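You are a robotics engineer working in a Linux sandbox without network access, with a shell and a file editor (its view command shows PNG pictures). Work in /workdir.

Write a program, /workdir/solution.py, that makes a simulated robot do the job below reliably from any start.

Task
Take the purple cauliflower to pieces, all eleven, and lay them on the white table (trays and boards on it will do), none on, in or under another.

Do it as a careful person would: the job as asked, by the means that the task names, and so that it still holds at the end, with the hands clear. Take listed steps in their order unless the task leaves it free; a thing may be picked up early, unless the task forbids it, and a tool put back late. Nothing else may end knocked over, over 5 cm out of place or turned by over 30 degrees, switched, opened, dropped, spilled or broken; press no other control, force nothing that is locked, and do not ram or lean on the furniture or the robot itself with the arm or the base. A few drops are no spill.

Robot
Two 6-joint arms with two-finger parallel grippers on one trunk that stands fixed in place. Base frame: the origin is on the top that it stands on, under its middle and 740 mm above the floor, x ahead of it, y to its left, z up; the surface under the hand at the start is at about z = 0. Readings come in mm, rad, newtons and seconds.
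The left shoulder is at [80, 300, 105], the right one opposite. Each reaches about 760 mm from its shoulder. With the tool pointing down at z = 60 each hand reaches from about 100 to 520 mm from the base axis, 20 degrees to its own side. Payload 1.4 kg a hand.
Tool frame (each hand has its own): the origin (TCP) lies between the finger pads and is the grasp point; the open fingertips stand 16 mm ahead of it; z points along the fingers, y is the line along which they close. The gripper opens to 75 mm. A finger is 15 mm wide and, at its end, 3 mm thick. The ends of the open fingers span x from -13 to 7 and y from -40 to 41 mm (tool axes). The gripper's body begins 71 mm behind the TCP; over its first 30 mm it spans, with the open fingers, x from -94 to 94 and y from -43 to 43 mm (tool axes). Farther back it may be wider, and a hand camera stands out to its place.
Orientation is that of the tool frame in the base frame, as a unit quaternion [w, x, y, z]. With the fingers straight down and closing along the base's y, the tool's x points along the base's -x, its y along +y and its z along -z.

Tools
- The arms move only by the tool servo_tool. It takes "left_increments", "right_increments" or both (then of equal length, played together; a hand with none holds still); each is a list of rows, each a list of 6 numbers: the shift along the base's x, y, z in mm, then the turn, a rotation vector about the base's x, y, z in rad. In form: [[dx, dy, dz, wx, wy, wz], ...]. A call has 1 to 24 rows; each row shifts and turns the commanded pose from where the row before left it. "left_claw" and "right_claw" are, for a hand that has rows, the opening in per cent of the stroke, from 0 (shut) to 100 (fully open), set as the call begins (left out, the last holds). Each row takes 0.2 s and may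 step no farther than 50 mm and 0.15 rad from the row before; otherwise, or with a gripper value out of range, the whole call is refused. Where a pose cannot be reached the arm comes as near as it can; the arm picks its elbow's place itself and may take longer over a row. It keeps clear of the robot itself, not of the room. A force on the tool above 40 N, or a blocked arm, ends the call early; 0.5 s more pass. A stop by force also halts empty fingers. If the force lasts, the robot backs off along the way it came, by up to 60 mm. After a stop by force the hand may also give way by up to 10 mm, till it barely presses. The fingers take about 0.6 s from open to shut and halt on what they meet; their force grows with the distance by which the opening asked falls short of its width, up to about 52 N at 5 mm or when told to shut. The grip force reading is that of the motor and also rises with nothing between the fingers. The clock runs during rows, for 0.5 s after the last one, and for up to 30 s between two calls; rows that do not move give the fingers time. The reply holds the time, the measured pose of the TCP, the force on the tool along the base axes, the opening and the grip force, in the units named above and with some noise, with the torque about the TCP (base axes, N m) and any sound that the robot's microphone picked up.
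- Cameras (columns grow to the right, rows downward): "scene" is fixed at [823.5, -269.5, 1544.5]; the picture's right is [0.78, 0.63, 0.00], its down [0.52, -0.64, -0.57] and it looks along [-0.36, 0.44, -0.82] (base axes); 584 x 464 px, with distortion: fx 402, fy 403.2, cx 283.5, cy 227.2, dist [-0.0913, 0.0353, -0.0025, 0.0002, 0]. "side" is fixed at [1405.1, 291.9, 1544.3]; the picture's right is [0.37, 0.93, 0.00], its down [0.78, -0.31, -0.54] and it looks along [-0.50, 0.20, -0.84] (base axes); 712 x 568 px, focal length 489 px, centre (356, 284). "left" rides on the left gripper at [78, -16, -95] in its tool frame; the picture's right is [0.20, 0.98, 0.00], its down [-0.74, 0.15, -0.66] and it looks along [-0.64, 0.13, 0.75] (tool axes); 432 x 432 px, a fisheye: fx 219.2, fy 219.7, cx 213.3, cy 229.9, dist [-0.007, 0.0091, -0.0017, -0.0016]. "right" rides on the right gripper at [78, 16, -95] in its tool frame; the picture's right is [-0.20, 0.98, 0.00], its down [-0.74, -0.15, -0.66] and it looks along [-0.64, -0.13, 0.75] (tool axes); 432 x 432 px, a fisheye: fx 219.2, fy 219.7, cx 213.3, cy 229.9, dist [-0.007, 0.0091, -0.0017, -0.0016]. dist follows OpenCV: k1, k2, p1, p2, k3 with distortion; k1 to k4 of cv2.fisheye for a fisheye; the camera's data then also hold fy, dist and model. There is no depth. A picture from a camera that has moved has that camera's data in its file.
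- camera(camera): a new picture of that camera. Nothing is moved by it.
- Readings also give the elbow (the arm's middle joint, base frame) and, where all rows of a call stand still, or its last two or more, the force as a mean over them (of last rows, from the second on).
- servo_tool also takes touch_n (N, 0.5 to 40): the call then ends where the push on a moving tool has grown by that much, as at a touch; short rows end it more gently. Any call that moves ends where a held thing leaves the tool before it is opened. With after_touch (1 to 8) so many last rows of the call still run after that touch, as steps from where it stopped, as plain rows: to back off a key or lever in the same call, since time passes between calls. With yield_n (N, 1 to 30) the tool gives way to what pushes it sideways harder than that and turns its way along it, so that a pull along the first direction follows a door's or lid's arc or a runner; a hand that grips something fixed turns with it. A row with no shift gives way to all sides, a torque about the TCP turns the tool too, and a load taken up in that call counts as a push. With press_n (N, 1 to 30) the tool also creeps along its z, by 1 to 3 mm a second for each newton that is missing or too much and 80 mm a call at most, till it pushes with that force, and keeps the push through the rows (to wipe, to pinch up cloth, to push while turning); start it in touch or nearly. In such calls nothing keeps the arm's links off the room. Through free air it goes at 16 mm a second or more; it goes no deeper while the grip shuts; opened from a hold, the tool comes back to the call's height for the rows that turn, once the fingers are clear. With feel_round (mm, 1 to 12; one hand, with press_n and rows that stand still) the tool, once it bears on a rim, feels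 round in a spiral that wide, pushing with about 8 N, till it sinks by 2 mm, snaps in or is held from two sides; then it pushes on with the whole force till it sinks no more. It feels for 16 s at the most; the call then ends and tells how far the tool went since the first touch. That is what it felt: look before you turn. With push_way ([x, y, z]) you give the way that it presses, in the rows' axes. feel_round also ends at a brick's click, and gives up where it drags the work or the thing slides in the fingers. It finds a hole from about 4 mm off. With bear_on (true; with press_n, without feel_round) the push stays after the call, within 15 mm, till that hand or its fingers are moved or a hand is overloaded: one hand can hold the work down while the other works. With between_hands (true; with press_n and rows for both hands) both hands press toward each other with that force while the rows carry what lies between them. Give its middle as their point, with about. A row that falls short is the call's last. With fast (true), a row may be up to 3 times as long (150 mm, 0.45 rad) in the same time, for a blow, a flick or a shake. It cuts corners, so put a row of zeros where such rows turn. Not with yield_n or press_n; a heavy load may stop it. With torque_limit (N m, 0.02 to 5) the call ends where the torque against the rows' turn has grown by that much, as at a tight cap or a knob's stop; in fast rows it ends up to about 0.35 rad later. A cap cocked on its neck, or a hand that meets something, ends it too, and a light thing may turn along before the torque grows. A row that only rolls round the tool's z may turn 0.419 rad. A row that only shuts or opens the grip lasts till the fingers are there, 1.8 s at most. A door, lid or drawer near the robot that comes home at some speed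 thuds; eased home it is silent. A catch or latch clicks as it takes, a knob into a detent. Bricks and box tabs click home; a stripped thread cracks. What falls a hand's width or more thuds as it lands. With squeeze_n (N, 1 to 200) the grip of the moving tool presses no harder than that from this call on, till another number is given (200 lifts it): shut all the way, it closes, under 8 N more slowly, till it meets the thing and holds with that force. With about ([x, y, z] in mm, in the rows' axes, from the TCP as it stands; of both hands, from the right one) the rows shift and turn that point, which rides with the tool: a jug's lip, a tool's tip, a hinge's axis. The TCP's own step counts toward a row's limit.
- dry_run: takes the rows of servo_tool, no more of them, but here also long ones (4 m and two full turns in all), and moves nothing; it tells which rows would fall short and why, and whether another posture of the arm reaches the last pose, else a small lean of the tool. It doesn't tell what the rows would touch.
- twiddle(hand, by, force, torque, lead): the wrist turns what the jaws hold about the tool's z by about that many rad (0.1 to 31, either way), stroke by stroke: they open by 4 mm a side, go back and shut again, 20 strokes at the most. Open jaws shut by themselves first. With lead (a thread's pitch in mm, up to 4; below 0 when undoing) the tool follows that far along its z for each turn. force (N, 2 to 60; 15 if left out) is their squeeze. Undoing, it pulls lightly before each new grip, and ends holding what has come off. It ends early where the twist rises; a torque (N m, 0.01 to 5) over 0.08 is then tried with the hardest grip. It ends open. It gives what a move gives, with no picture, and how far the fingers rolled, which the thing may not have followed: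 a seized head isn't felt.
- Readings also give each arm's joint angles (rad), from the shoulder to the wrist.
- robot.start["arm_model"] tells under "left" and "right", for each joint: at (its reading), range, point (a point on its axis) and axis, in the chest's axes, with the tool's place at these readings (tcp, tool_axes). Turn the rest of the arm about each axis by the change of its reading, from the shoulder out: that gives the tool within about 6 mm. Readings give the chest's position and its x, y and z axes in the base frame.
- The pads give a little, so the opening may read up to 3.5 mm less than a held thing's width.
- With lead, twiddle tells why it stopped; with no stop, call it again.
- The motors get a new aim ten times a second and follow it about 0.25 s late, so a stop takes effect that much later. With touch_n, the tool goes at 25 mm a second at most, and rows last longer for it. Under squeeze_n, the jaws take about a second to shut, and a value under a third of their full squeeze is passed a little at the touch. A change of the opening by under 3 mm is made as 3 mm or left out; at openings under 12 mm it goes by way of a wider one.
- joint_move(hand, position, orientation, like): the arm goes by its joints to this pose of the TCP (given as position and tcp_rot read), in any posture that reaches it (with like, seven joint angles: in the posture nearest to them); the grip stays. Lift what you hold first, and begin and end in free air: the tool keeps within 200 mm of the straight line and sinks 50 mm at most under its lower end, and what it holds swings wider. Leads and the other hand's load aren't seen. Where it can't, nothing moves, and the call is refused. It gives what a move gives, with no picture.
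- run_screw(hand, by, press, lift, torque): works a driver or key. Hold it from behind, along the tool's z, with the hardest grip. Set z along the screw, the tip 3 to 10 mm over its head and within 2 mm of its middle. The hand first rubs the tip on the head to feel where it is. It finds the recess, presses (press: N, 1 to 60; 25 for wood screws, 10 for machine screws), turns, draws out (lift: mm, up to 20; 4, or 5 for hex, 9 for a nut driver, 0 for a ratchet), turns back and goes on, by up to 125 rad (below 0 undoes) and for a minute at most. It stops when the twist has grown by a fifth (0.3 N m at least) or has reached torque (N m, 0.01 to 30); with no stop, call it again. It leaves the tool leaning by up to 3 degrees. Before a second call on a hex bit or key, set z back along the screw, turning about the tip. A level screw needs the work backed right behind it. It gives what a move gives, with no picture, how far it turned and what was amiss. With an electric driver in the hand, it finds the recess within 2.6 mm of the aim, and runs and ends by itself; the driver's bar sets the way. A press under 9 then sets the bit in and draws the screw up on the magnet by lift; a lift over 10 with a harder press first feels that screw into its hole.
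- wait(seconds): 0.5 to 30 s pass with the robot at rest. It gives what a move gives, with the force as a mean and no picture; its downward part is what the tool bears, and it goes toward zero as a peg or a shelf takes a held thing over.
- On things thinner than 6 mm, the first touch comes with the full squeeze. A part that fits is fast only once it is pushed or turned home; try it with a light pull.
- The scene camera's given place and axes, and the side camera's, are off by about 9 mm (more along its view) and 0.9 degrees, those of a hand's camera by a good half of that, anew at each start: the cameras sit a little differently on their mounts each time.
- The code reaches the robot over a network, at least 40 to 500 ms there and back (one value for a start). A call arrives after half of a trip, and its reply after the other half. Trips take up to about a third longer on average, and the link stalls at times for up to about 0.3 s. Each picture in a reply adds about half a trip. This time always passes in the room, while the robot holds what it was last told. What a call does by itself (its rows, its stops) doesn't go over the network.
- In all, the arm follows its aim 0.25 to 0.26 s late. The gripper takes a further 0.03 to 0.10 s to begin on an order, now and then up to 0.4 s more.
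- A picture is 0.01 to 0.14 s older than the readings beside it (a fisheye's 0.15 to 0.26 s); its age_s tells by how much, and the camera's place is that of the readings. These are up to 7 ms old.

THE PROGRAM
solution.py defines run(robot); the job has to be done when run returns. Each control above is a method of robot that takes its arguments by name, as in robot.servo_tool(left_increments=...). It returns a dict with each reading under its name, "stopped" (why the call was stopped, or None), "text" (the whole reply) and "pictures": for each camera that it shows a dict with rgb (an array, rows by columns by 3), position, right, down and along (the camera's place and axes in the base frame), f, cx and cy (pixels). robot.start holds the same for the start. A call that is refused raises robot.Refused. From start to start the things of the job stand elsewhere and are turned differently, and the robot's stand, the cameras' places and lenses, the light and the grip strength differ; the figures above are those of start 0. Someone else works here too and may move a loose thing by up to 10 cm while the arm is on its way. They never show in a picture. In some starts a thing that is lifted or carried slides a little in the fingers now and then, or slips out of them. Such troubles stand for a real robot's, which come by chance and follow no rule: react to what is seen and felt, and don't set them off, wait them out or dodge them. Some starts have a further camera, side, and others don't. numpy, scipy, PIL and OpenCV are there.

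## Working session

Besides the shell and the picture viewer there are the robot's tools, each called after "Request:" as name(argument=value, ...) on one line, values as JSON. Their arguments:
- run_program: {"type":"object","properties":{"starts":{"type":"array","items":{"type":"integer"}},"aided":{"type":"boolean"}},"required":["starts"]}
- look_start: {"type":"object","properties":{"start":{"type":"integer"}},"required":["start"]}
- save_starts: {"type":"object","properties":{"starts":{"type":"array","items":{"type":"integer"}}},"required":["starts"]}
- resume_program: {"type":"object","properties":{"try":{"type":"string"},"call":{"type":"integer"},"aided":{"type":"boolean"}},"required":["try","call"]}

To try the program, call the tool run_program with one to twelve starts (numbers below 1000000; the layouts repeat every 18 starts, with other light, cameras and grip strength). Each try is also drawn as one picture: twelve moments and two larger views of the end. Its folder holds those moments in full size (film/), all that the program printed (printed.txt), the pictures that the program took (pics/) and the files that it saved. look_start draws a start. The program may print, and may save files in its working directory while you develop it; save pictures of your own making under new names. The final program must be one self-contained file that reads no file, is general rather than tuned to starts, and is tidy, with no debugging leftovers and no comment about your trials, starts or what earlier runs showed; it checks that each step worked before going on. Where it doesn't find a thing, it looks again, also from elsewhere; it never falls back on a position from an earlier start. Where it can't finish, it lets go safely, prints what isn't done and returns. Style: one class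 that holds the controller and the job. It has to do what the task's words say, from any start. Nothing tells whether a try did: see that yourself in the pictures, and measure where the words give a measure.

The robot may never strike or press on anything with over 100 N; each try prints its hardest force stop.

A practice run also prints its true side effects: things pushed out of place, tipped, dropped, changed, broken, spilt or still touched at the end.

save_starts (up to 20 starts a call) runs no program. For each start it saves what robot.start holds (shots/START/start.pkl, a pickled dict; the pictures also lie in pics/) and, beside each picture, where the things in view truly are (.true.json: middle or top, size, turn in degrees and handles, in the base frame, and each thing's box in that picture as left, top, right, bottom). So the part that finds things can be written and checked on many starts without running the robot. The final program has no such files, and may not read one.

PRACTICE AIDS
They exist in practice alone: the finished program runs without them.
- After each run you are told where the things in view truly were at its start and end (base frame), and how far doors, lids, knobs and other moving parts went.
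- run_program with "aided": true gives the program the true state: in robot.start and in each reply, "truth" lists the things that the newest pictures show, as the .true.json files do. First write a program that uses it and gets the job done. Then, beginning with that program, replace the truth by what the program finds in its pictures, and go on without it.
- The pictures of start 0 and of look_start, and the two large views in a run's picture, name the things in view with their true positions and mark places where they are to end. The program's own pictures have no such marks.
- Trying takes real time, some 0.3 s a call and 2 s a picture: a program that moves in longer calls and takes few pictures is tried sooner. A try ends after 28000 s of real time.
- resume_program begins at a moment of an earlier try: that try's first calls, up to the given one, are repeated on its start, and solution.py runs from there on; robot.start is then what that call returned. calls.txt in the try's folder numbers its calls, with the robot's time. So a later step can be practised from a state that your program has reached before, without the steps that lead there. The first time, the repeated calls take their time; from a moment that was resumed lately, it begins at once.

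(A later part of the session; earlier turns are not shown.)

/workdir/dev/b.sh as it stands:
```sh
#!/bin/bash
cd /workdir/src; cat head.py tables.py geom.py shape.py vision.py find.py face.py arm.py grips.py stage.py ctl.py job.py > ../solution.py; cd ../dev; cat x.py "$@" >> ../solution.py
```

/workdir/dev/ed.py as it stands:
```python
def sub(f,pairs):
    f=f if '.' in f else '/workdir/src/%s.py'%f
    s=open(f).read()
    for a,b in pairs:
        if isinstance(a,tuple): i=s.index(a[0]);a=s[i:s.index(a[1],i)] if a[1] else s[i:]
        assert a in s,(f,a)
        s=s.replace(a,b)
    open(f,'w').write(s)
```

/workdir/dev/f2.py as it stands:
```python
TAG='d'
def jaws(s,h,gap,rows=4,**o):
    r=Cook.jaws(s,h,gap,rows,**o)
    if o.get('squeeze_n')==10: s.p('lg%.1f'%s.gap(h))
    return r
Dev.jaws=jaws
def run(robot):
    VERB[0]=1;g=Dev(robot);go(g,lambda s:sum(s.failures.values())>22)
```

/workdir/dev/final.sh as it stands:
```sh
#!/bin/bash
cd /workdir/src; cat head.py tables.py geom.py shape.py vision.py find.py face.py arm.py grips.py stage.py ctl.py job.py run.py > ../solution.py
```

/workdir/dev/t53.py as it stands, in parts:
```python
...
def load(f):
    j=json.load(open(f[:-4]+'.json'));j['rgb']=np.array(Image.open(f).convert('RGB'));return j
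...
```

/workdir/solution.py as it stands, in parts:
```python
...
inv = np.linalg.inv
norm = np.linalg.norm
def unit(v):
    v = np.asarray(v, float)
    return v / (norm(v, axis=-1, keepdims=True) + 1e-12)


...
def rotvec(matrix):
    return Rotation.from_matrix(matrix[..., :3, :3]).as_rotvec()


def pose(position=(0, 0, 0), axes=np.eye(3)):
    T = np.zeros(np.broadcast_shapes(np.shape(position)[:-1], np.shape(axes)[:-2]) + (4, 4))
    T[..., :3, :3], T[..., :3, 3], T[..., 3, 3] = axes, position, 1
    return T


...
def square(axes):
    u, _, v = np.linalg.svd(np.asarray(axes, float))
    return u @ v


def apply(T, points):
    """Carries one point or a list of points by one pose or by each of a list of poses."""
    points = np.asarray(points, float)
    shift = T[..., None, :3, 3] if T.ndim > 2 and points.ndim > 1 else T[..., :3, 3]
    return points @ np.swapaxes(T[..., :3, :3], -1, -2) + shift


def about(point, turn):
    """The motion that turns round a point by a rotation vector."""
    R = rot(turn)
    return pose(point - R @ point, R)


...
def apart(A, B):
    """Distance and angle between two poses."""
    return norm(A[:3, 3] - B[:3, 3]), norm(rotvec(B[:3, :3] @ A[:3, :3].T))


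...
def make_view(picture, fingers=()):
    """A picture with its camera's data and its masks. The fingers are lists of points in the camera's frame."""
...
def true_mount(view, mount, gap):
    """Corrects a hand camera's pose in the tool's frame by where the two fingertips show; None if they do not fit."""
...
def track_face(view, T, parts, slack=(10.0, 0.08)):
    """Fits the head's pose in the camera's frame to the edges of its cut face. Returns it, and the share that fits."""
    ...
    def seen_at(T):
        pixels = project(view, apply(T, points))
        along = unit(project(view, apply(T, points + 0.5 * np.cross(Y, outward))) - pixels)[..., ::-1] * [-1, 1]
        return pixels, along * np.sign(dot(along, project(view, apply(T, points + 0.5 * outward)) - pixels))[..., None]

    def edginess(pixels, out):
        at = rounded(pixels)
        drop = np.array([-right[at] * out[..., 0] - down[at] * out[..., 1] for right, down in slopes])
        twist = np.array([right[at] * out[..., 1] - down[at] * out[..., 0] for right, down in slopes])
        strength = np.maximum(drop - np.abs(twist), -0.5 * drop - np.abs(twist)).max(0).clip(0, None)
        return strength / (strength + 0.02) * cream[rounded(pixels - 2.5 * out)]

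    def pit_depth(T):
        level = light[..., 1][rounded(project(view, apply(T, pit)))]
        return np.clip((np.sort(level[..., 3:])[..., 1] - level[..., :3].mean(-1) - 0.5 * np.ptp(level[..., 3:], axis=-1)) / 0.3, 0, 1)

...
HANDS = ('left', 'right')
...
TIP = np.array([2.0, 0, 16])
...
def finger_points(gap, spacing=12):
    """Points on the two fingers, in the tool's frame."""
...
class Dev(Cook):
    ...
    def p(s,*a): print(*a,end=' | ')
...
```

```bash
cd /workdir; python3 - <<'E'
import sys;sys.path.insert(0,'dev')
from ed import sub
sub('face',[("    return T, float(edginess(*seen_at(T)).mean() / max(0.6, 1 - covered) + 0.1 * (pit_depth(T) - 0.7))",
"    facing = unit(inv(T)[:3, 3] - middle)[1] > 0.25  # seen edge on, the face would fit any straight edge\n    return T, facing * float(edginess(*seen_at(T)).mean() / max(0.6, 1 - covered) + 0.1 * (pit_depth(T) - 0.7))")])
E
bash dev/b.sh f2.py; nproc; cat > dev/t43.py <<'E'
import os;os.environ['OMP_NUM_THREADS']=os.environ['OPENBLAS_NUM_THREADS']='1'
import pickle,glob,sys,multiprocessing as mp
exec(open('solution.py').read().split('import pickle,time')[0])
cv2.setNumThreads(1)
np.set_printoptions(suppress=True,precision=2,linewidth=200)
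R=[]
for b in (151,153):
  for f in sorted(glob.glob(f'tmp/b{b}/f_*.pkl')):
    for r in pickle.load(open(f,'rb')):
        if r['k'].get('face') and not r['k'].get('guesses'): r['key']=f[-9:-4];R.append(r)
def see(r,old):
    mount=inv(r['tool'])@r['cam'];view=make_view(r['pic'],np.split(apply(inv(mount),finger_points(r['gap'])),2))
    c=r['carrier'];grip=r['old']@inv(r['heads'][c] if c!=r['h'] else r['new'])@r['tools'][c]
    starts=[old]+[grip@about(TIP,w*t)@inv(grip)@old for t in (0.3*X,0.25*Y,0.5*Y) for w in (-1,1)]
    fits=[track_face(view,inv(r['cam'])@S,r['parts'],(5,0.12)) for S in starts]
    return [(r['cam']@T,s) for T,s in fits],grip
def dev(A,B): return np.array([norm(apply(A,[15,0,18])-apply(B,[15,0,18])),apart(A,B)[1]])
def bad(i):
    r=R[i];fits,_=see(r,r['old']);k=int(np.argmax([s for _,s in fits]))
    return '%s %d %s %s first %.2f %s best#%d %.2f %s'%(r['key'],r['n'],r['h'][0],r['parts'],fits[0][1],dev(fits[0][0],r['old']),k,fits[k][1],dev(fits[k][0],r['old']))
def swung(i):
    r=R[i];rng=np.random.default_rng(i);c=r['carrier'];grip=r['old']@inv(r['heads'][c] if c!=r['h'] else r['new'])@r['tools'][c]
    t=rng.uniform(0.35,1.0)*rng.choice([-1,1]);old=grip@about(TIP,t*Y)@inv(grip)@r['new']
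    fits,_=see(r,old);k=int(np.argmax([s for _,s in fits]))
    return [abs(t),fits[0][1],*dev(fits[0][0],old),fits[k][1],*dev(fits[k][0],old),*dev(fits[k][0],r['new'])]
with mp.Pool(os.cpu_count()) as p:
    print(*p.map(bad,[i for i,r in enumerate(R) if not r['good']]),sep='\n')
    A=np.array(p.map(swung,[i for i,r in enumerate(R) if r['good'] and r['score']>0.47][::6]))
print(len(A),'first score pct',np.percentile(A[:,1],[5,50,80,95,100]))
wrong=A[:,8]>0.2;print('best wrong',wrong.sum());print(A[wrong&(A[:,4]>0.28)])
E
time python3 dev/t43.py
```

```text
2
d2707 203 l ACEFHJK first 0.40 [1.7  0.02] best#0 0.40 [1.7  0.02]
d2707 210 l ACEFHJK first 0.41 [0.89 0.04] best#6 0.44 [4.44 0.05]
d2707 215 l ACEFHJK first 0.41 [0.97 0.01] best#2 0.42 [1.05 0.03]
d2707 221 l ACEFHJK first 0.41 [3.26 0.07] best#4 0.42 [4.92 0.06]
d4265 205 l ACEFHJK first 0.41 [2.57 0.08] best#2 0.45 [2.41 0.13]
d5269 254 r ACEFHIJK first 0.00 [5.31 0.17] best#5 0.19 [7.5  0.64]
d6123 193 l ACEFHJK first 0.26 [10.18  0.44] best#6 0.39 [32.1   0.77]
d3106 214 l ACEFHK first 0.41 [2.12 0.01] best#6 0.43 [1.22 0.01]
d5004 224 l ACEFHK first 0.39 [1.12 0.03] best#2 0.39 [1.95 0.03]
d5792 221 l ACEFHK first 0.31 [13.22  0.5 ] best#4 0.36 [0.53 0.03]
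_d651 293 r ACFK first 0.39 [3.94 0.06] best#4 0.40 [4.08 0.06]
_d651 315 r ACFK first 0.39 [1.72 0.01] best#2 0.39 [1.62 0.03]
_d651 352 r ACFK first 0.39 [1.17 0.01] best#0 0.39 [1.17 0.01]
_d651 355 r ACFK first 0.00 [2.76 0.08] best#6 0.38 [21.83  0.66]
_d651 380 r ACFK first 0.40 [2.96 0.09] best#2 0.41 [3.04 0.08]
_d651 387 r ACFK first 0.37 [2.16 0.02] best#0 0.37 [2.16 0.02]
_d651 427 r ACFK first 0.41 [0.52 0.04] best#0 0.41 [0.52 0.04]
_d651 456 r ACFK first 0.00 [10.66  0.14] best#6 0.47 [21.28  0.48]
_d651 508 r ACFK first 0.40 [1.18 0.03] best#2 0.41 [1.03 0.02]
66 first score pct [0.   0.44 0.7  0.75 0.83]
best wrong 4
[[ 0.87  0.42 18.17  0.46  0.43 17.88  0.47 35.92  0.65]
 [ 0.96  0.31 22.89  0.65  0.5  47.98  1.03  6.91  0.22]
 [ 0.38  0.5  26.87  0.27  0.51 26.84  0.26 12.29  0.34]]
real	7m28.378s
user	12m47.741s
sys	0m46.826s
```

```bash
cd /workdir; python3 - <<'E'
import sys;sys.path.insert(0,'dev')
from ed import sub
sub('ctl',[('''        if score > 0.42:
            self.head[hand] = camera @ T''','''        borne_out = face and guesses and (np.array(apart(starts[0], T)) < [6, 0.12]).all()  # no other guess fits as well
        seen = score > (0.3 if borne_out else 0.42)
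        if seen:
            self.head[hand] = camera @ T'''),("        return score > 0.42\n","        return seen\n")])
E
bash dev/b.sh f2.py; python3 dev/mock.py 1 | tail -3 | cut -c1-120; bash dev/final.sh; python3 -m pyflakes solution.py 2>&1 | head; python3 - <<'E'
import ast,re
s=open('/workdir/solution.py').read();t=ast.parse(s)
names=[n.name for n in ast.walk(t) if isinstance(n,(ast.FunctionDef,ast.ClassDef))]+[x.id for n in t.body if isinstance(n,ast.Assign) for tg in n.targets for x in ast.walk(tg) if isinstance(x,ast.Name)]
print('unused',[n for n in names if len(re.findall(r'\b%s\b'%n,s))<2])
for n in t.body:
    if isinstance(n,(ast.Import,ast.ImportFrom)):
        for a in n.names:
            k=a.asname or a.name
            if len(re.findall(r'\b%s\b'%k,s))<2: print('unused import',k)
print('classes',[n.name for n in ast.walk(t) if isinstance(n,ast.ClassDef)],'longest',max(map(len,s.split('\n'))))
E
cat src/head.py; grep -n "#" src/geom.py src/shape.py src/vision.py src/find.py src/arm.py src/tables.py | cut -c1-190; grep -n "print(" solution.py
```

```text
@345 t794 K: lay 434,244 | SURVEY | look right 260,-150 | look right 480,-150 | look left 480,150 | look left 260,150 | 

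end K t850 cpu31
python3.13: No module named pyflakes
unused ['__init__']
unused import cKDTree
classes ['Trouble', 'Cook'] longest 147
"""Takes the purple cauliflower to pieces and lays them apart on the table."""
import functools
import itertools
from types import SimpleNamespace

import cv2
import numpy as np
from scipy import ndimage
from scipy.optimize import least_squares
from scipy.spatial import ConvexHull, cKDTree
from scipy.spatial.distance import cdist
from scipy.spatial.transform import Rotation

src/geom.py:3:# ---------------------------------------------------------------- geometry
src/shape.py:3:# ---------------------------------------------------------------- the cauliflower's shape
src/shape.py:4:# Its frame: x from the stem to the tip along the edge where the two cut faces meet, z up the upright cut face, and the
src/shape.py:5:# florets on the side of -y. Each floret is a cone from the heart, cut off at its root.
src/shape.py:18:CORE, STEM = 'K', 'S'  # the stem is the core's free end
src/shape.py:19:# What each part shows on the upright cut face, as corners x, z.
src/shape.py:27:HOLE = [-22, 20, -19, 22.5, -14, 20, -8.5, 13, -15, 15.5]  # a dark pit in that face
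src/shape.py:28:BOARD = np.array([120.0, 100.0, 12.0])  # half its length, half its width, and its thickness
src/vision.py:3:# ---------------------------------------------------------------- pictures
src/arm.py:3:# ---------------------------------------------------------------- the arms
src/arm.py:8:STIFFNESS = np.array([80e3, 80e3, 80e3, 10e3, 10e3, 10e3])  # N mm for each rad that a joint is off its aim
src/arm.py:9:FRICTION = np.array([6, 14, 15, 14, 10, 10]) / 1000  # rad by which a moving joint trails its aim
src/tables.py:1:# The cauliflower's dome by direction from its heart. Columns run from the tip (0 degrees) to the stem (144 degrees),
src/tables.py:2:# rows from the upright cut face to the one that it lies on.
src/tables.py:3:# Its radius in mm, two digits for every 3 degrees:
src/tables.py:37:# Its shade from dark (0) to light (9), a digit for every 1.5 degrees; a dot where it is not purple:
1904:            print('Trouble:', trouble)
1918:        print(f'Not sure: only {len(spots)} of the {len(FLORETS)} florets are seen lying apart on the table.')
1940:                print('Not done: no free place was reached for a piece.')
1946:            print(f'Not done: {len(self.parts) - 1} florets are still on the core.')
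```

```bash
cd /workdir; python3 - <<'E'
import sys;sys.path.insert(0,'dev')
from ed import sub
sub('head',[("import ConvexHull, cKDTree","import ConvexHull")])
sub('job',[("        except Trouble as trouble:\n            print(","        except (Trouble, ValueError) as trouble:  # a fit to a picture that shows nothing raises the latter\n            print(")])
E
bash dev/b.sh f2.py; python3 dev/mock.py 1 | tail -2 | cut -c1-120; bash dev/final.sh; python3 -c "import solution; print(solution.run)"; cp solution.py dev/final_v8.py; cp -r src dev/src_v8
```

```text
end K t850 cpu31
<function run at 0x7f45e2288180>
```

Request:
run_program(starts=[139,140,141,142,143,144,145,146,147,148,149,150])

```text
start 139: the program ran to its end; ended at 967 s after 455 calls; force stops 0; side effects: none; picture: runs/158_start139/film.png
truly, at the start (base frame, mm): white table top [345.0, -31.0, 0.0], turned 90.0 degrees; purple cauliflower middle [201.0, 0.0, 31.0], turned 98.0 degrees; purple floret middle [192.0, 62.0, 30.0], turned 98.0 degrees; purple floret middle [195.0, 51.0, 55.0], turned 98.0 degrees; purple floret middle [218.0, 53.0, 33.0], turned 98.0 degrees; purple floret middle [198.0, 25.0, 71.0], turned 98.0 degrees; purple floret middle [221.0, 32.0, 56.0], turned 98.0 degrees; purple floret middle [236.0, 30.0, 32.0], turned 98.0 degrees; purple floret middle [208.0, -1.0, 67.0], turned 98.0 degrees; purple floret middle [235.0, 4.0, 38.0], turned 98.0 degrees; purple floret middle [207.0, -19.0, 55.0], turned 98.0 degrees; purple floret middle [225.0, -16.0, 35.0], turned 98.0 degrees; yellow parts board middle [216.0, 23.0, 6.0], turned -82.0 degrees
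truly, at the end (base frame, mm): white table top [345.0, -31.0, 0.0], turned 90.0 degrees; purple cauliflower middle [426.0, 245.0, 9.0], turned -18.0 degrees; purple floret middle [239.0, -1.0, 34.0], turned -164.0 degrees; purple floret middle [386.0, -210.0, 21.0], turned -33.0 degrees; purple floret middle [361.0, -19.0, 26.0], turned -143.0 degrees; purple floret middle [336.0, 161.0, 14.0], turned 161.0 degrees; purple floret middle [264.0, -170.0, 16.0], turned -89.0 degrees; purple floret middle [550.0, -36.0, 27.0], turned 29.0 degrees; purple floret middle [468.0, -275.0, 14.0], turned 113.0 degrees; purple floret middle [431.0, -111.0, 13.0], turned -35.0 degrees; purple floret middle [535.0, -168.0, 14.0], turned -60.0 degrees; purple floret middle [594.0, -246.0, 20.0], turned 13.0 degrees; yellow parts board middle [216.0, 23.0, 6.0], turned -82.0 degrees
truly, parts that move: window handle turns from 0 (shut) to 90 (open) degrees: 0 at the start, 0 to 0 on the way, 0 at the end
Trouble: the floret slipped out of the fingers

start 140: the program ran to its end; ended at 922 s after 431 calls; force stops 0; side effects: none; picture: runs/158_start140/film.png
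truly, at the start (base frame, mm): white table top [345.0, -31.0, 0.0], turned 90.0 degrees; purple cauliflower middle [201.0, -46.0, 31.0], turned 95.0 degrees; purple floret middle [196.0, 16.0, 30.0], turned 95.0 degrees; purple floret middle [198.0, 5.0, 55.0], turned 95.0 degrees; purple floret middle [221.0, 6.0, 33.0], turned 95.0 degrees; purple floret middle [199.0, -21.0, 71.0], turned 95.0 degrees; purple floret middle [223.0, -15.0, 56.0], turned 95.0 degrees; purple floret middle [238.0, -18.0, 32.0], turned 95.0 degrees; purple floret middle [209.0, -47.0, 67.0], turned 95.0 degrees; purple floret middle [235.0, -44.0, 38.0], turned 95.0 degrees; purple floret middle [206.0, -65.0, 55.0], turned 95.0 degrees; purple floret middle [225.0, -63.0, 35.0], turned 95.0 degrees; yellow parts board middle [217.0, -23.0, 6.0], turned -85.0 degrees
truly, at the end (base frame, mm): white table top [345.0, -31.0, 0.0], turned 90.0 degrees; purple cauliflower middle [426.0, 205.0, 9.0], turned -16.0 degrees; purple floret middle [176.0, -101.0, 34.0], turned -170.0 degrees; purple floret middle [519.0, -232.0, 27.0], turned -64.0 degrees; purple floret middle [255.0, -15.0, 38.0], turned -135.0 degrees; purple floret middle [316.0, 171.0, 12.0], turned -158.0 degrees; purple floret middle [452.0, -30.0, 16.0], turned -91.0 degrees; purple floret middle [367.0, -37.0, 13.0], turned -144.0 degrees; purple floret middle [378.0, -245.0, 20.0], turned -75.0 degrees; purple floret middle [528.0, -99.0, 13.0], turned -41.0 degrees; purple floret middle [415.0, -143.0, 14.0], turned -55.0 degrees; purple floret middle [282.0, -185.0, 20.0], turned 38.0 degrees; yellow parts board middle [217.0, -23.0, 6.0], turned -85.0 degrees
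truly, parts that move: window handle turns from 0 (shut) to 90 (open) degrees: 0 at the start, 0 to 0 on the way, 0 at the end
Trouble: no free way

start 141: the program ran to its end; ended at 914 s after 414 calls; force stops 0; side effects: none; picture: runs/158_start141/film.png
truly, at the start (base frame, mm): white table top [345.0, -81.0, 0.0], turned 90.0 degrees; purple cauliflower middle [194.0, -41.0, 31.0], turned 95.0 degrees; purple floret middle [190.0, 21.0, 30.0], turned 95.0 degrees; purple floret middle [192.0, 10.0, 55.0], turned 95.0 degrees; purple floret middle [215.0, 11.0, 33.0], turned 95.0 degrees; purple floret middle [193.0, -16.0, 71.0], turned 95.0 degrees; purple floret middle [217.0, -10.0, 56.0], turned 95.0 degrees; purple floret middle [232.0, -13.0, 32.0], turned 95.0 degrees; purple floret middle [202.0, -42.0, 67.0], turned 95.0 degrees; purple floret middle [229.0, -39.0, 38.0], turned 95.0 degrees; purple floret middle [199.0, -60.0, 55.0], turned 95.0 degrees; purple floret middle [218.0, -58.0, 35.0], turned 95.0 degrees; yellow parts board middle [211.0, -19.0, 6.0], turned -85.0 degrees; crank knob middle [305.0, -300.0, -222.0], turned 90.0 degrees; grinding ring middle [310.0, 145.0, -231.0], turned -90.0 degrees; blue parts board middle [305.0, -215.0, -244.0], turned -90.0 degrees
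truly, at the end (base frame, mm): white table top [345.0, -81.0, 0.0], turned 90.0 degrees; purple cauliflower middle [320.0, 216.0, 9.0], turned -26.0 degrees; purple floret middle [243.0, -80.0, 34.0], turned -175.0 degrees; purple floret middle [376.0, -237.0, 27.0], turned -73.0 degrees; purple floret middle [356.0, -48.0, 26.0], turned -151.0 degrees; purple floret middle [452.0, 267.0, 12.0], turned -157.0 degrees; purple floret middle [476.0, -47.0, 16.0], turned -107.0 degrees; purple floret middle [577.0, -240.0, 13.0], turned 178.0 degrees; purple floret middle [484.0, -246.0, 20.0], turned -73.0 degrees; purple floret middle [384.0, -150.0, 13.0], turned -39.0 degrees; purple floret middle [536.0, -148.0, 14.0], turned 150.0 degrees; purple floret middle [302.0, -177.0, 20.0], turned 40.0 degrees; yellow parts board middle [211.0, -19.0, 6.0], turned -85.0 degrees
truly, parts that move: window handle turns from 0 (shut) to 90 (open) degrees: 0 at the start, 0 to 0 on the way, 0 at the end

start 142: the program ran to its end; ended at 1175 s after 395 calls; force stops 0; side effects: none; picture: runs/158_start142/film.png
truly, at the start (base frame, mm): white table top [345.0, -31.0, 0.0], turned 90.0 degrees; purple cauliflower middle [199.0, 7.0, 31.0], turned 107.0 degrees; purple floret middle [185.0, 56.0, 55.0], turned 107.0 degrees; purple floret middle [192.0, 31.0, 71.0], turned 107.0 degrees; purple floret middle [214.0, 42.0, 56.0], turned 107.0 degrees; purple floret middle [229.0, 42.0, 32.0], turned 107.0 degrees; purple floret middle [206.0, 7.0, 67.0], turned 107.0 degrees; purple floret middle [232.0, 16.0, 38.0], turned 107.0 degrees; purple floret middle [207.0, -11.0, 55.0], turned 107.0 degrees; purple floret middle [225.0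, -5.0, 35.0], turned 107.0 degrees; yellow parts board middle [210.0, 32.0, 6.0], turned -73.0 degrees
truly, at the end (base frame, mm): white table top [345.0, -31.0, 0.0], turned 90.0 degrees; purple cauliflower middle [449.0, -307.0, 58.0], turned 54.0 degrees; purple floret middle [485.0, -257.0, 57.0], turned 54.0 degrees; purple floret middle [494.0, -278.0, 41.0], turned 54.0 degrees; purple floret middle [468.0, -260.0, 35.0], turned 54.0 degrees; purple floret middle [464.0, 263.0, 14.0], turned -156.0 degrees; purple floret middle [470.0, -289.0, 23.0], turned 54.0 degrees; purple floret middle [445.0, -276.0, 25.0], turned 54.0 degrees; purple floret middle [468.0, -325.0, 32.0], turned 54.0 degrees; purple floret middle [437.0, -301.0, 27.0], turned 54.0 degrees; purple floret middle [451.0, -334.0, 43.0], turned 54.0 degrees; purple floret middle [429.0, -318.0, 39.0], turned 54.0 degrees; yellow parts board middle [210.0, 32.0, 6.0], turned -73.0 degrees
Trouble: the fingers met nothing
Trouble: the fingers met nothing
Trouble: the arm was stopped on its way
Trouble: the head is not where it was
Trouble: no place to look from
Trouble: the head is not where it was
Trouble: no place to look from
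Trouble: the head is not to be found
Trouble: no place to look from
Trouble: the head is not where it was
Trouble: no place to look from
Trouble: the head is not to be found
Trouble: no place to look from
Trouble: the head is not to be found
Trouble: no place to look from
Trouble: the head is not where it was
Trouble: no place to look from
Trouble: the head is not where it was
Trouble: no place to look from
Trouble: the head is not where it was
Trouble: no place to look from
Trouble: the head is not where it was
Trouble: no place to look from
Trouble: the head is not as it was
Trouble: no place to look from
Trouble: the head is not where it was
Not done: 9 florets are still on the core.

start 143: the program ran to its end; ended at 987 s after 444 calls; force stops 0; side effects: none; picture: runs/158_start143/film.png
truly, at the start (base frame, mm): white table top [345.0, 69.0, 0.0], turned 90.0 degrees; purple cauliflower middle [187.0, -8.0, 31.0], turned 104.0 degrees; purple floret middle [176.0, 42.0, 55.0], turned 104.0 degrees; purple floret middle [198.0, 46.0, 33.0], turned 104.0 degrees; purple floret middle [181.0, 16.0, 71.0], turned 104.0 degrees; purple floret middle [203.0, 26.0, 56.0], turned 104.0 degrees; purple floret middle [219.0, 26.0, 32.0], turned 104.0 degrees; purple floret middle [195.0, -8.0, 67.0], turned 104.0 degrees; purple floret middle [220.0, -1.0, 38.0], turned 104.0 degrees; purple floret middle [195.0, -26.0, 55.0], turned 104.0 degrees; purple floret middle [213.0, -21.0, 35.0], turned 104.0 degrees; yellow parts board middle [199.0, 17.0, 6.0], turned -76.0 degrees; vinegar cruet middle [275.0, -690.0, 46.0], turned 90.0 degrees
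truly, at the end (base frame, mm): white table top [345.0, 69.0, 0.0], turned 90.0 degrees; purple cauliflower middle [415.0, 235.0, 9.0], turned -16.0 degrees; purple floret middle [242.0, -52.0, 34.0], turned -171.0 degrees; purple floret middle [528.0, -285.0, 15.0], turned -115.0 degrees; purple floret middle [342.0, -13.0, 26.0], turned -145.0 degrees; purple floret middle [330.0, 151.0, 27.0], turned 143.0 degrees; purple floret middle [377.0, -146.0, 16.0], turned -98.0 degrees; purple floret middle [462.0, -41.0, 27.0], turned 30.0 degrees; purple floret middle [420.0, -288.0, 14.0], turned 125.0 degrees; purple floret middle [478.0, -146.0, 13.0], turned -45.0 degrees; purple floret middle [309.0, -249.0, 14.0], turned -72.0 degrees; purple floret middle [264.0, -172.0, 8.0], turned -131.0 degrees; yellow parts board middle [199.0, 17.0, 6.0], turned -76.0 degrees; vinegar cruet middle [275.0, -690.0, 46.0], turned 90.0 degrees
truly, parts that move: window handle turns from 0 (shut) to 90 (open) degrees: 0 at the start, 0 to 0 on the way, 0 at the end
Trouble: the floret slipped out of the fingers

start 144: the program ran to its end; ended at 945 s after 454 calls; force stops 0; side effects: none; picture: runs/158_start144/film.png
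truly, at the start (base frame, mm): white table top [468.0, -45.0, 0.0], turned 0.0 degrees; purple cauliflower middle [436.0, 103.0, 31.0], turned 4.0 degrees; purple floret middle [498.0, 108.0, 30.0], turned 4.0 degrees; purple floret middle [487.0, 105.0, 55.0], turned 4.0 degrees; purple floret middle [488.0, 82.0, 33.0], turned 4.0 degrees; purple floret middle [461.0, 104.0, 71.0], turned 4.0 degrees; purple floret middle [467.0, 81.0, 56.0], turned 4.0 degrees; purple floret middle [464.0, 65.0, 32.0], turned 4.0 degrees; purple floret middle [435.0, 95.0, 67.0], turned 4.0 degrees; purple floret middle [438.0, 69.0, 38.0], turned 4.0 degrees; purple floret middle [417.0, 98.0, 55.0], turned 4.0 degrees; purple floret middle [419.0, 80.0, 35.0], turned 4.0 degrees; yellow parts board middle [458.0, 87.0, 6.0], turned -176.0 degrees; nut mill body middle [475.0, -245.0, -189.0], turned 180.0 degrees
truly, at the end (base frame, mm): white table top [468.0, -45.0, 0.0], turned 0.0 degrees; purple cauliflower middle [501.0, -224.0, 9.0], turned 171.0 degrees; purple floret middle [161.0, 26.0, 22.0], turned -112.0 degrees; purple floret middle [338.0, 269.0, 14.0], turned 91.0 degrees; purple floret middle [182.0, 113.0, 16.0], turned 124.0 degrees; purple floret middle [452.0, 249.0, 13.0], turned -87.0 degrees; purple floret middle [375.0, 160.0, 28.0], turned -147.0 degrees; purple floret middle [428.0, 73.0, 25.0], turned 138.0 degrees; purple floret middle [550.0, 261.0, 20.0], turned -84.0 degrees; purple floret middle [479.0, 166.0, 25.0], turned -82.0 degrees; purple floret middle [291.0, 167.0, 21.0], turned 55.0 degrees; purple floret middle [295.0, 44.0, 20.0], turned -31.0 degrees; yellow parts board middle [459.0, 87.0, 6.0], turned -176.0 degrees
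truly, parts that move: window handle turns from 0 (shut) to 90 (open) degrees: 0 at the start, 0 to 0 on the way, 0 at the end

start 145: the program ran to its end; ended at 879 s after 430 calls; force stops 0; side effects: none; picture: runs/158_start145/film.png
truly, at the start (base frame, mm): white table top [345.0, -31.0, 0.0], turned 90.0 degrees; purple cauliflower middle [187.0, -32.0, 31.0], turned 87.0 degrees; purple floret middle [191.0, 30.0, 30.0], turned 87.0 degrees; purple floret middle [191.0, 19.0, 55.0], turned 87.0 degrees; purple floret middle [214.0, 17.0, 33.0], turned 87.0 degrees; purple floret middle [189.0, -7.0, 71.0], turned 87.0 degrees; purple floret middle [213.0, -5.0, 56.0], turned 87.0 degrees; purple floret middle [194.0, -34.0, 67.0], turned 87.0 degrees; purple floret middle [189.0, -52.0, 55.0], turned 87.0 degrees; purple floret middle [208.0, -52.0, 35.0], turned 87.0 degrees; crank knob middle [305.0, -250.0, -222.0], turned 90.0 degrees; yellow parts board middle [206.0, -12.0, 6.0], turned -93.0 degrees; grinding ring middle [310.0, 195.0, -231.0], turned -90.0 degrees; green hopper middle [395.0, -140.0, -220.0], turned -90.0 degrees; feed paddle middle [310.0, 115.0, -231.0], turned -90.0 degrees; blue parts board middle [305.0, -165.0, -244.0], turned -90.0 degrees
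truly, at the end (base frame, mm): white table top [345.0, -31.0, 0.0], turned 90.0 degrees; purple cauliflower middle [344.0, 202.0, 9.0], turned -24.0 degrees; purple floret middle [220.0, -78.0, 34.0], turned -168.0 degrees; purple floret middle [567.0, -200.0, 21.0], turned -31.0 degrees; purple floret middle [333.0, 36.0, 26.0], turned -140.0 degrees; purple floret middle [502.0, 240.0, 27.0], turned 168.0 degrees; purple floret middle [326.0, -99.0, 17.0], turned -87.0 degrees; purple floret middle [263.0, -204.0, 12.0], turned 152.0 degrees; purple floret middle [426.0, -259.0, 20.0], turned -76.0 degrees; purple floret middle [512.0, -101.0, 13.0], turned -39.0 degrees; purple floret middle [342.0, -264.0, 21.0], turned -90.0 degrees; purple floret middle [444.0, -149.0, 20.0], turned 34.0 degrees; yellow parts board middle [206.0, -12.0, 6.0], turned -93.0 degrees
truly, parts that move: window handle turns from 0 (shut) to 90 (open) degrees: 0 at the start, 0 to 0 on the way, 0 at the end

start 146: the program ran to its end; ended at 1331 s after 553 calls; force stops 0; side effects: none; picture: runs/158_start146/film.png
truly, at the start (base frame, mm): white table top [345.0, -31.0, 0.0], turned 90.0 degrees; purple cauliflower middle [202.0, -36.0, 31.0], turned 114.0 degrees; purple floret middle [177.0, 21.0, 30.0], turned 114.0 degrees; purple floret middle [183.0, 11.0, 55.0], turned 114.0 degrees; purple floret middle [204.0, 20.0, 33.0], turned 114.0 degrees; purple floret middle [193.0, -13.0, 71.0], turned 114.0 degrees; purple floret middle [213.0, 0.0, 56.0], turned 114.0 degrees; purple floret middle [228.0, 3.0, 32.0], turned 114.0 degrees; purple floret middle [210.0, -35.0, 67.0], turned 114.0 degrees; purple floret middle [234.0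, -23.0, 38.0], turned 114.0 degrees; purple floret middle [213.0, -52.0, 55.0], turned 114.0 degrees; purple floret middle [231.0, -44.0, 35.0], turned 114.0 degrees; yellow parts board middle [210.0, -9.0, 6.0], turned -66.0 degrees
truly, at the end (base frame, mm): white table top [345.0, -31.0, 0.0], turned 90.0 degrees; purple cauliflower middle [340.0, 265.0, 9.0], turned -18.0 degrees; purple floret middle [348.0, -240.0, 27.0], turned -68.0 degrees; purple floret middle [326.0, 23.0, 26.0], turned -144.0 degrees; purple floret middle [328.0, 136.0, 27.0], turned 145.0 degrees; purple floret middle [438.0, -21.0, 13.0], turned -145.0 degrees; purple floret middle [467.0, -240.0, 14.0], turned 128.0 degrees; purple floret middle [528.0, -87.0, 13.0], turned -39.0 degrees; purple floret middle [545.0, -190.0, 14.0], turned 166.0 degrees; purple floret middle [399.0, -135.0, 20.0], turned 35.0 degrees; yellow parts board middle [210.0, -9.0, 6.0], turned -66.0 degrees
truly, parts that move: window handle turns from 0 (shut) to 90 (open) degrees: 0 at the start, 0 to 0 on the way, 0 at the end
Trouble: the floret slipped out of the fingers
Trouble: the floret does not come off
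Trouble: the floret does not come off

start 147: the program ran to its end; ended at 1076 s after 481 calls; force stops 0; side effects: none; picture: runs/158_start147/film.png
truly, at the start (base frame, mm): white table top [345.0, 69.0, 0.0], turned 90.0 degrees; purple cauliflower middle [195.0, 64.0, 31.0], turned 93.0 degrees; purple floret middle [192.0, 126.0, 30.0], turned 93.0 degrees; purple floret middle [194.0, 115.0, 55.0], turned 93.0 degrees; purple floret middle [217.0, 115.0, 33.0], turned 93.0 degrees; purple floret middle [194.0, 89.0, 71.0], turned 93.0 degrees; purple floret middle [218.0, 93.0, 56.0], turned 93.0 degrees; purple floret middle [233.0, 90.0, 32.0], turned 93.0 degrees; purple floret middle [203.0, 62.0, 67.0], turned 93.0 degrees; purple floret middle [229.0, 64.0, 38.0], turned 93.0 degrees; purple floret middle [199.0, 44.0, 55.0], turned 93.0 degrees; purple floret middle [218.0, 46.0, 35.0], turned 93.0 degrees; yellow parts board middle [212.0, 85.0, 6.0], turned -87.0 degrees; vinegar cruet middle [275.0, -690.0, 46.0], turned 90.0 degrees
truly, at the end (base frame, mm): white table top [345.0, 69.0, 0.0], turned 90.0 degrees; purple cauliflower middle [487.0, 245.0, 9.0], turned -17.0 degrees; purple floret middle [186.0, -81.0, 22.0], turned -164.0 degrees; purple floret middle [518.0, -168.0, 14.0], turned 120.0 degrees; purple floret middle [385.0, -20.0, 26.0], turned -150.0 degrees; purple floret middle [363.0, 234.0, 12.0], turned -169.0 degrees; purple floret middle [475.0, -69.0, 16.0], turned -93.0 degrees; purple floret middle [162.0, 91.0, 25.0], turned -107.0 degrees; purple floret middle [431.0, -285.0, 14.0], turned 127.0 degrees; purple floret middle [389.0, -140.0, 13.0], turned -39.0 degrees; purple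 floret middle [305.0, -227.0, 14.0], turned 152.0 degrees; purple floret middle [284.0, -134.0, 20.0], turned 51.0 degrees; yellow parts board middle [212.0, 85.0, 6.0], turned -87.0 degrees
truly, parts that move: window handle turns from 0 (shut) to 90 (open) degrees: 0 at the start, 0 to 0 on the way, 0 at the end
Trouble: the floret slipped out of the fingers
Trouble: the head is not where it was

start 148: the program ran to its end; ended at 1005 s after 429 calls; force stops 0; side effects: none; picture: runs/158_start148/film.png
truly, at the start (base frame, mm): white table top [345.0, -31.0, 0.0], turned 90.0 degrees; purple cauliflower middle [179.0, -9.0, 31.0], turned 85.0 degrees; purple floret middle [184.0, 53.0, 30.0], turned 85.0 degrees; purple floret middle [184.0, 41.0, 55.0], turned 85.0 degrees; purple floret middle [207.0, 39.0, 33.0], turned 85.0 degrees; purple floret middle [181.0, 16.0, 71.0], turned 85.0 degrees; purple floret middle [205.0, 17.0, 56.0], turned 85.0 degrees; purple floret middle [220.0, 12.0, 32.0], turned 85.0 degrees; purple floret middle [186.0, -12.0, 67.0], turned 85.0 degrees; purple floret middle [213.0, -13.0, 38.0], turned 85.0 degrees; purple floret middle [180.0, -29.0, 55.0], turned 85.0 degrees; purple floret middle [199.0, -30.0, 35.0], turned 85.0 degrees; yellow parts board middle [198.0, 10.0, 6.0], turned -95.0 degrees
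truly, at the end (base frame, mm): white table top [345.0, -31.0, 0.0], turned 90.0 degrees; purple cauliflower middle [412.0, 243.0, 8.0], turned -20.0 degrees; purple floret middle [528.0, -74.0, 22.0], turned 165.0 degrees; purple floret middle [390.0, -244.0, 27.0], turned -57.0 degrees; purple floret middle [363.0, -32.0, 26.0], turned -150.0 degrees; purple floret middle [310.0, 157.0, 13.0], turned 73.0 degrees; purple floret middle [338.0, -135.0, 17.0], turned -95.0 degrees; purple floret middle [576.0, -177.0, 27.0], turned 11.0 degrees; purple floret middle [486.0, -245.0, 20.0], turned -79.0 degrees; purple floret middle [245.0, -233.0, 13.0], turned -42.0 degrees; purple floret middle [427.0, -137.0, 14.0], turned 163.0 degrees; purple floret middle [544.0, -263.0, 20.0], turned 58.0 degrees; yellow parts board middle [198.0, 10.0, 6.0], turned -95.0 degrees
truly, parts that move: window handle turns from 0 (shut) to 90 (open) degrees: 0 at the start, 0 to 0 on the way, 0 at the end
Trouble: the floret slipped out of the fingers
Trouble: the head is not as it was

start 149: the program ran to its end; ended at 990 s after 487 calls; force stops 0; side effects: none; picture: runs/158_start149/film.png
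truly, at the start (base frame, mm): white table top [345.0, -131.0, 0.0], turned 90.0 degrees; purple cauliflower middle [193.0, -142.0, 31.0], turned 93.0 degrees; purple floret middle [189.0, -81.0, 30.0], turned 93.0 degrees; purple floret middle [192.0, -92.0, 55.0], turned 93.0 degrees; purple floret middle [215.0, -91.0, 33.0], turned 93.0 degrees; purple floret middle [192.0, -118.0, 71.0], turned 93.0 degrees; purple floret middle [216.0, -113.0, 56.0], turned 93.0 degrees; purple floret middle [231.0, -116.0, 32.0], turned 93.0 degrees; purple floret middle [200.0, -144.0, 67.0], turned 93.0 degrees; purple floret middle [227.0, -142.0, 38.0], turned 93.0 degrees; purple floret middle [197.0, -162.0, 55.0], turned 93.0 degrees; yellow parts board middle [210.0, -121.0, 6.0], turned -87.0 degrees; crank knob middle [305.0, -350.0, -222.0], turned 90.0 degrees; green hopper middle [395.0, -240.0, -220.0], turned -90.0 degrees; blue parts board middle [305.0, -265.0, -244.0], turned -90.0 degrees; hopper lid middle [305.0, -185.0, -229.0], turned -90.0 degrees
truly, at the end (base frame, mm): white table top [345.0, -131.0, 0.0], turned 90.0 degrees; purple cauliflower middle [329.0, 247.0, 9.0], turned -21.0 degrees; purple floret middle [169.0, 65.0, 22.0], turned -151.0 degrees; purple floret middle [384.0, -210.0, 14.0], turned 116.0 degrees; purple floret middle [190.0, -65.0, 28.0], turned -127.0 degrees; purple floret middle [469.0, 261.0, 14.0], turned 180.0 degrees; purple floret middle [437.0, -38.0, 16.0], turned -88.0 degrees; purple floret middle [319.0, -256.0, 13.0], turned -167.0 degrees; purple floret middle [510.0, -245.0, 20.0], turned -85.0 degrees; purple floret middle [558.0, -117.0, 13.0], turned -45.0 degrees; purple floret middle [427.0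, -141.0, 14.0], turned 157.0 degrees; purple floret middle [263.0, -138.0, 32.0], turned 53.0 degrees; yellow parts board middle [209.0, -121.0, 6.0], turned -87.0 degrees

start 150: the program ran to its end; ended at 882 s after 416 calls; force stops 0; side effects: none; picture: runs/158_start150/film.png
truly, at the start (base frame, mm): white table top [345.0, -31.0, 0.0], turned 90.0 degrees; purple cauliflower middle [203.0, 1.0, 31.0], turned 100.0 degrees; purple floret middle [192.0, 62.0, 30.0], turned 100.0 degrees; purple floret middle [195.0, 51.0, 55.0], turned 100.0 degrees; purple floret middle [218.0, 54.0, 33.0], turned 100.0 degrees; purple floret middle [199.0, 25.0, 71.0], turned 100.0 degrees; purple floret middle [222.0, 33.0, 56.0], turned 100.0 degrees; purple floret middle [237.0, 32.0, 32.0], turned 100.0 degrees; purple floret middle [210.0, 0.0, 67.0], turned 100.0 degrees; purple floret middle [237.0, 6.0, 38.0], turned 100.0 degrees; purple floret middle [209.0, -18.0, 55.0], turned 100.0 degrees; purple floret middle [228.0, -14.0, 35.0], turned 100.0 degrees; yellow parts board middle [217.0, 24.0, 6.0], turned -80.0 degrees
truly, at the end (base frame, mm): white table top [345.0, -31.0, 0.0], turned 90.0 degrees; purple cauliflower middle [494.0, 236.0, 9.0], turned -19.0 degrees; purple floret middle [171.0, -33.0, 34.0], turned -158.0 degrees; purple floret middle [509.0, -224.0, 27.0], turned -67.0 degrees; purple floret middle [216.0, -119.0, 26.0], turned -149.0 degrees; purple floret middle [345.0, 170.0, 27.0], turned 150.0 degrees; purple floret middle [386.0, -41.0, 16.0], turned -92.0 degrees; purple floret middle [448.0, -185.0, 13.0], turned -167.0 degrees; purple floret middle [384.0, -248.0, 20.0], turned -74.0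 degrees; purple floret middle [344.0, -152.0, 13.0], turned -33.0 degrees; purple floret middle [263.0, -240.0, 14.0], turned 137.0 degrees; purple floret middle [491.0, -119.0, 20.0], turned 35.0 degrees; yellow parts board middle [217.0, 24.0, 6.0], turned -80.0 degrees
truly, parts that move: window handle turns from 0 (shut) to 90 (open) degrees: 0 at the start, 0 to 0 on the way, 0 at the end
```

```bash
cd /workdir; ls runs/158_start142/pics/*.png | sed 's/.*\///; s/.png//' | tr '\n' ' '; python3 - <<'E'
import cv2,glob,numpy as np
f=sorted(glob.glob('runs/158_start146/pics/*.png'))[-3:]
cv2.imwrite('tmp/v.png',np.hstack([cv2.imread(x) for x in f]))
f=[x for x in sorted(glob.glob('runs/158_start142/pics/*.png')) if 'left' in x or 'right' in x]
f=f[14:38]
ims=[]
for x in f:
    i=cv2.resize(cv2.imread(x)[40:400,36:396],(240,240));cv2.putText(i,x.split('/')[-1][:5],(3,14),0,0.5,(0,0,255),1);ims.append(i)
cv2.imwrite('tmp/v2.png',np.vstack([np.hstack(ims[i:i+6]) for i in range(0,24,6)]))
E
```

```text
000_left 000_right 000_scene 000_side 002_left 005_left 007_left 010_left 012_left 015_left 017_right 020_right 022_right 025_right 027_right 030_right 034_left 036_left 040_right 045_left 048_left 050_left 077_left 080_left 090_right 092_right 094_right 107_right 111_right 115_left 117_left 120_left 138_right 141_right 145_left 147_left 150_left 168_right 169_right 183_left 185_left 188_right 191_right 197_left 200_left 203_right 205_right 209_left 211_right 213_right 217_left 224_left 226_left 229_right 231_right 235_left 237_right 239_right 243_left 245_left 248_right 250_right 254_left 256_right 258_right 261_left 268_left 270_left 273_right 276_right 279_left 281_right 283_right 286_left 289_left 292_right 294_right 297_left 299_right 302_right 305_left 307_left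 310_right 313_right 316_left 318_right 320_right 323_left 330_left 332_left 335_right 337_right 341_left 343_right 345_right 348_left 355_left 357_left 360_right 362_right 365_left 367_right 369_right 373_left 379_left 381_left 384_right 387_right 390_left 392_right 394_right 397_left 404_left 406_left 409_right 411_right 414_left 416_right 418_right 422_left 428_left 430_left 433_right 435_right 438_left 440_right 443_right 446_left 
```

View /workdir/tmp/v.png

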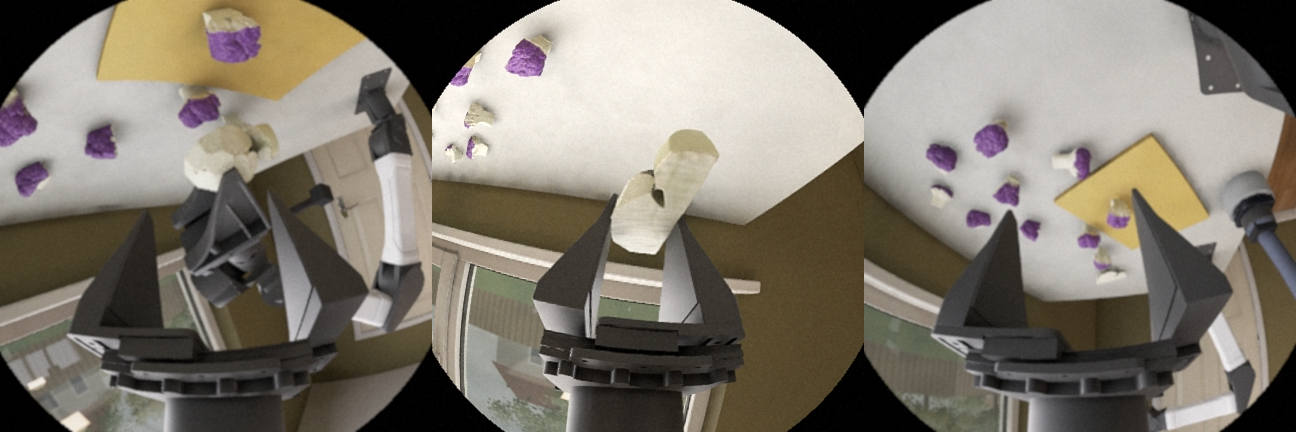

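View /workdir/tmp/v2.png

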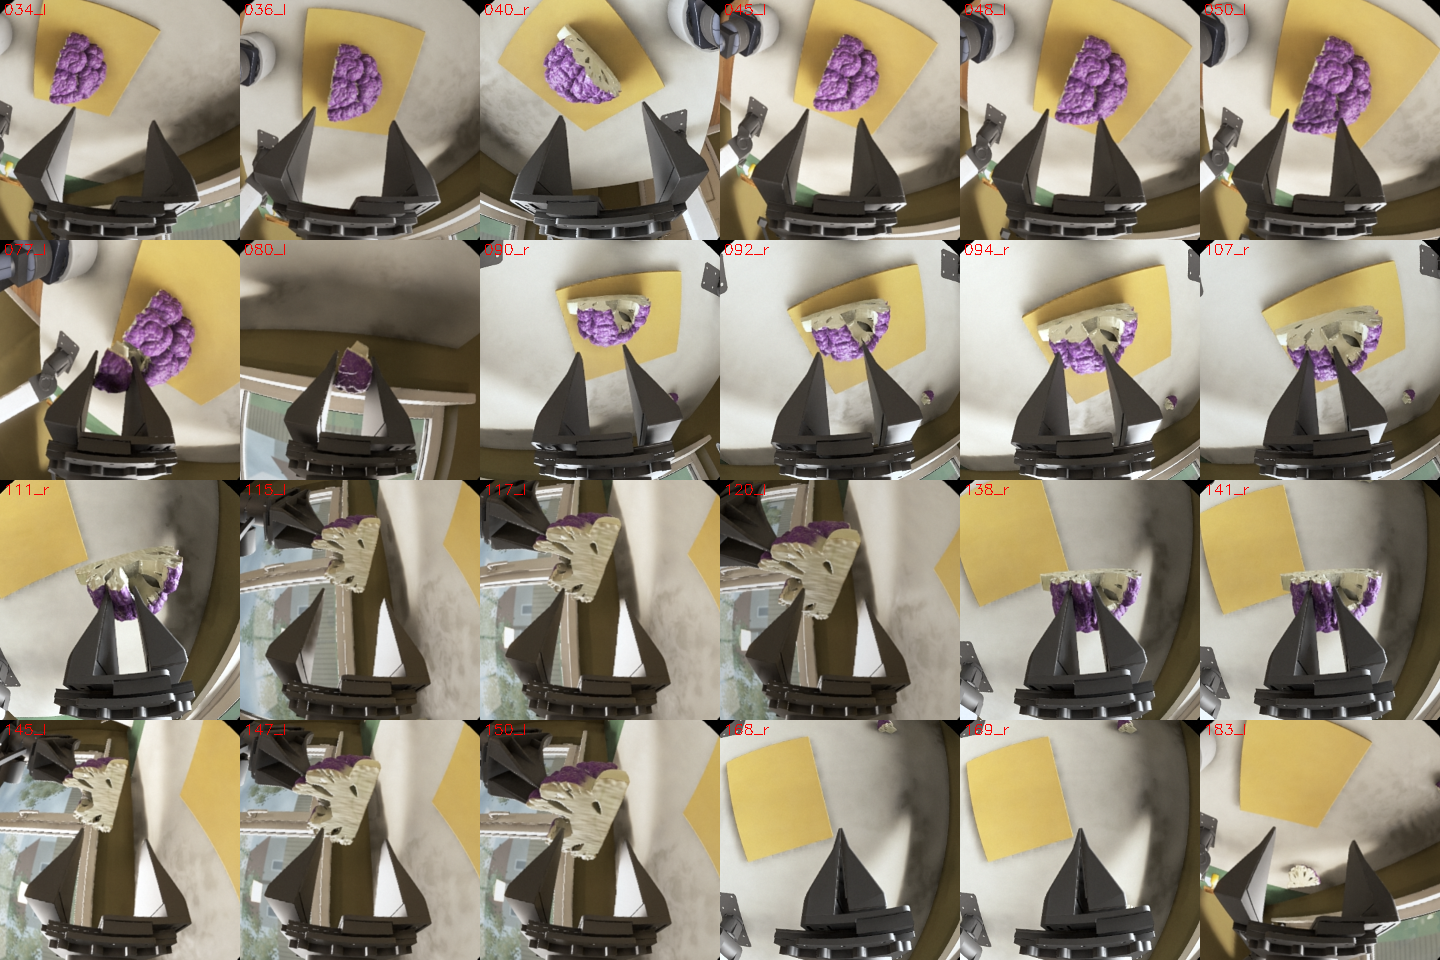

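```bash
cd /workdir; sed -n '/^def true_mount/,/^def [a-z_]*(.*):$/p' src/vision.py | head -60; cat runs/158_start142/pics/115_left.json | head -c 700; bash dev/b.sh f2.py; cat > dev/t44.py <<'E'
import json,glob,sys
exec(open('solution.py').read().split('import pickle,time')[0])
np.set_printoptions(suppress=True,precision=2,linewidth=200)
def load(f):
    p=json.load(open(f[:-4]+'.json'));p['rgb']=cv2.imread(f)[...,::-1].copy();return p
def nominal(h):
    s=1 if h=='left' else -1
    R=np.array([[0.20*s,0.98,0],[-0.74,0.15*s,-0.66],[-0.64,0.13*s,0.75]]).T
    return pose([78,-16*s,-95],square(R))
if __name__=='__main__':
  for f in sorted(glob.glob('runs/158_start142/pics/0[0-4]*.png')):
    h=f.split('_')[-1][:-4]
    if h not in HANDS or int(f.split('/')[-1][:3])>40: continue
    m=true_mount(make_view(load(f)),nominal(h),75)
    print(f[-13:],None if m is None else (m[:3,3]-nominal(h)[:3,3],np.degrees(rotvec(inv(nominal(h))@m))))
E
python3 dev/t44.py
```

```text
{"position": [194.2, 69.0, 143.4], "right": [0.0662, 0.0314, -0.9973], "down": [0.255, 0.9657, 0.0474], "along": [0.9647, -0.2575, 0.0559], "f": 219.2, "cx": 213.3, "cy": 229.9, "fy": 219.7, "dist": [-0.007, 0.0091, -0.0017, -0.0016], "model": "fisheye", "age_s": 0.184}/000_left.png (array([ 9.59,  2.82, -2.09]), array([ 0.12,  0.11, -0.45]))
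000_right.png (array([ 2.5 , -3.47,  0.03]), array([ 0.01, -0.04, -0.06]))
/002_left.png None
/005_left.png (array([ 9.94,  3.08, -2.45]), array([ 0.14,  0.13, -0.67]))
/007_left.png None
/010_left.png None
/012_left.png None
/015_left.png None
017_right.png None
020_right.png None
022_right.png None
025_right.png None
027_right.png (array([ 2.24, -3.68,  0.3 ]), array([ 0.02, -0.05,  0.04]))
030_right.png None
/034_left.png (array([ 9.23,  3.03, -1.58]), array([ 0.11,  0.11, -0.43]))
/036_left.png (array([ 9.43,  3.03, -1.78]), array([ 0.12,  0.11, -0.47]))
040_right.png (array([ 2.42, -3.51,  0.22]), array([ 0.02, -0.05,  0.05]))
```

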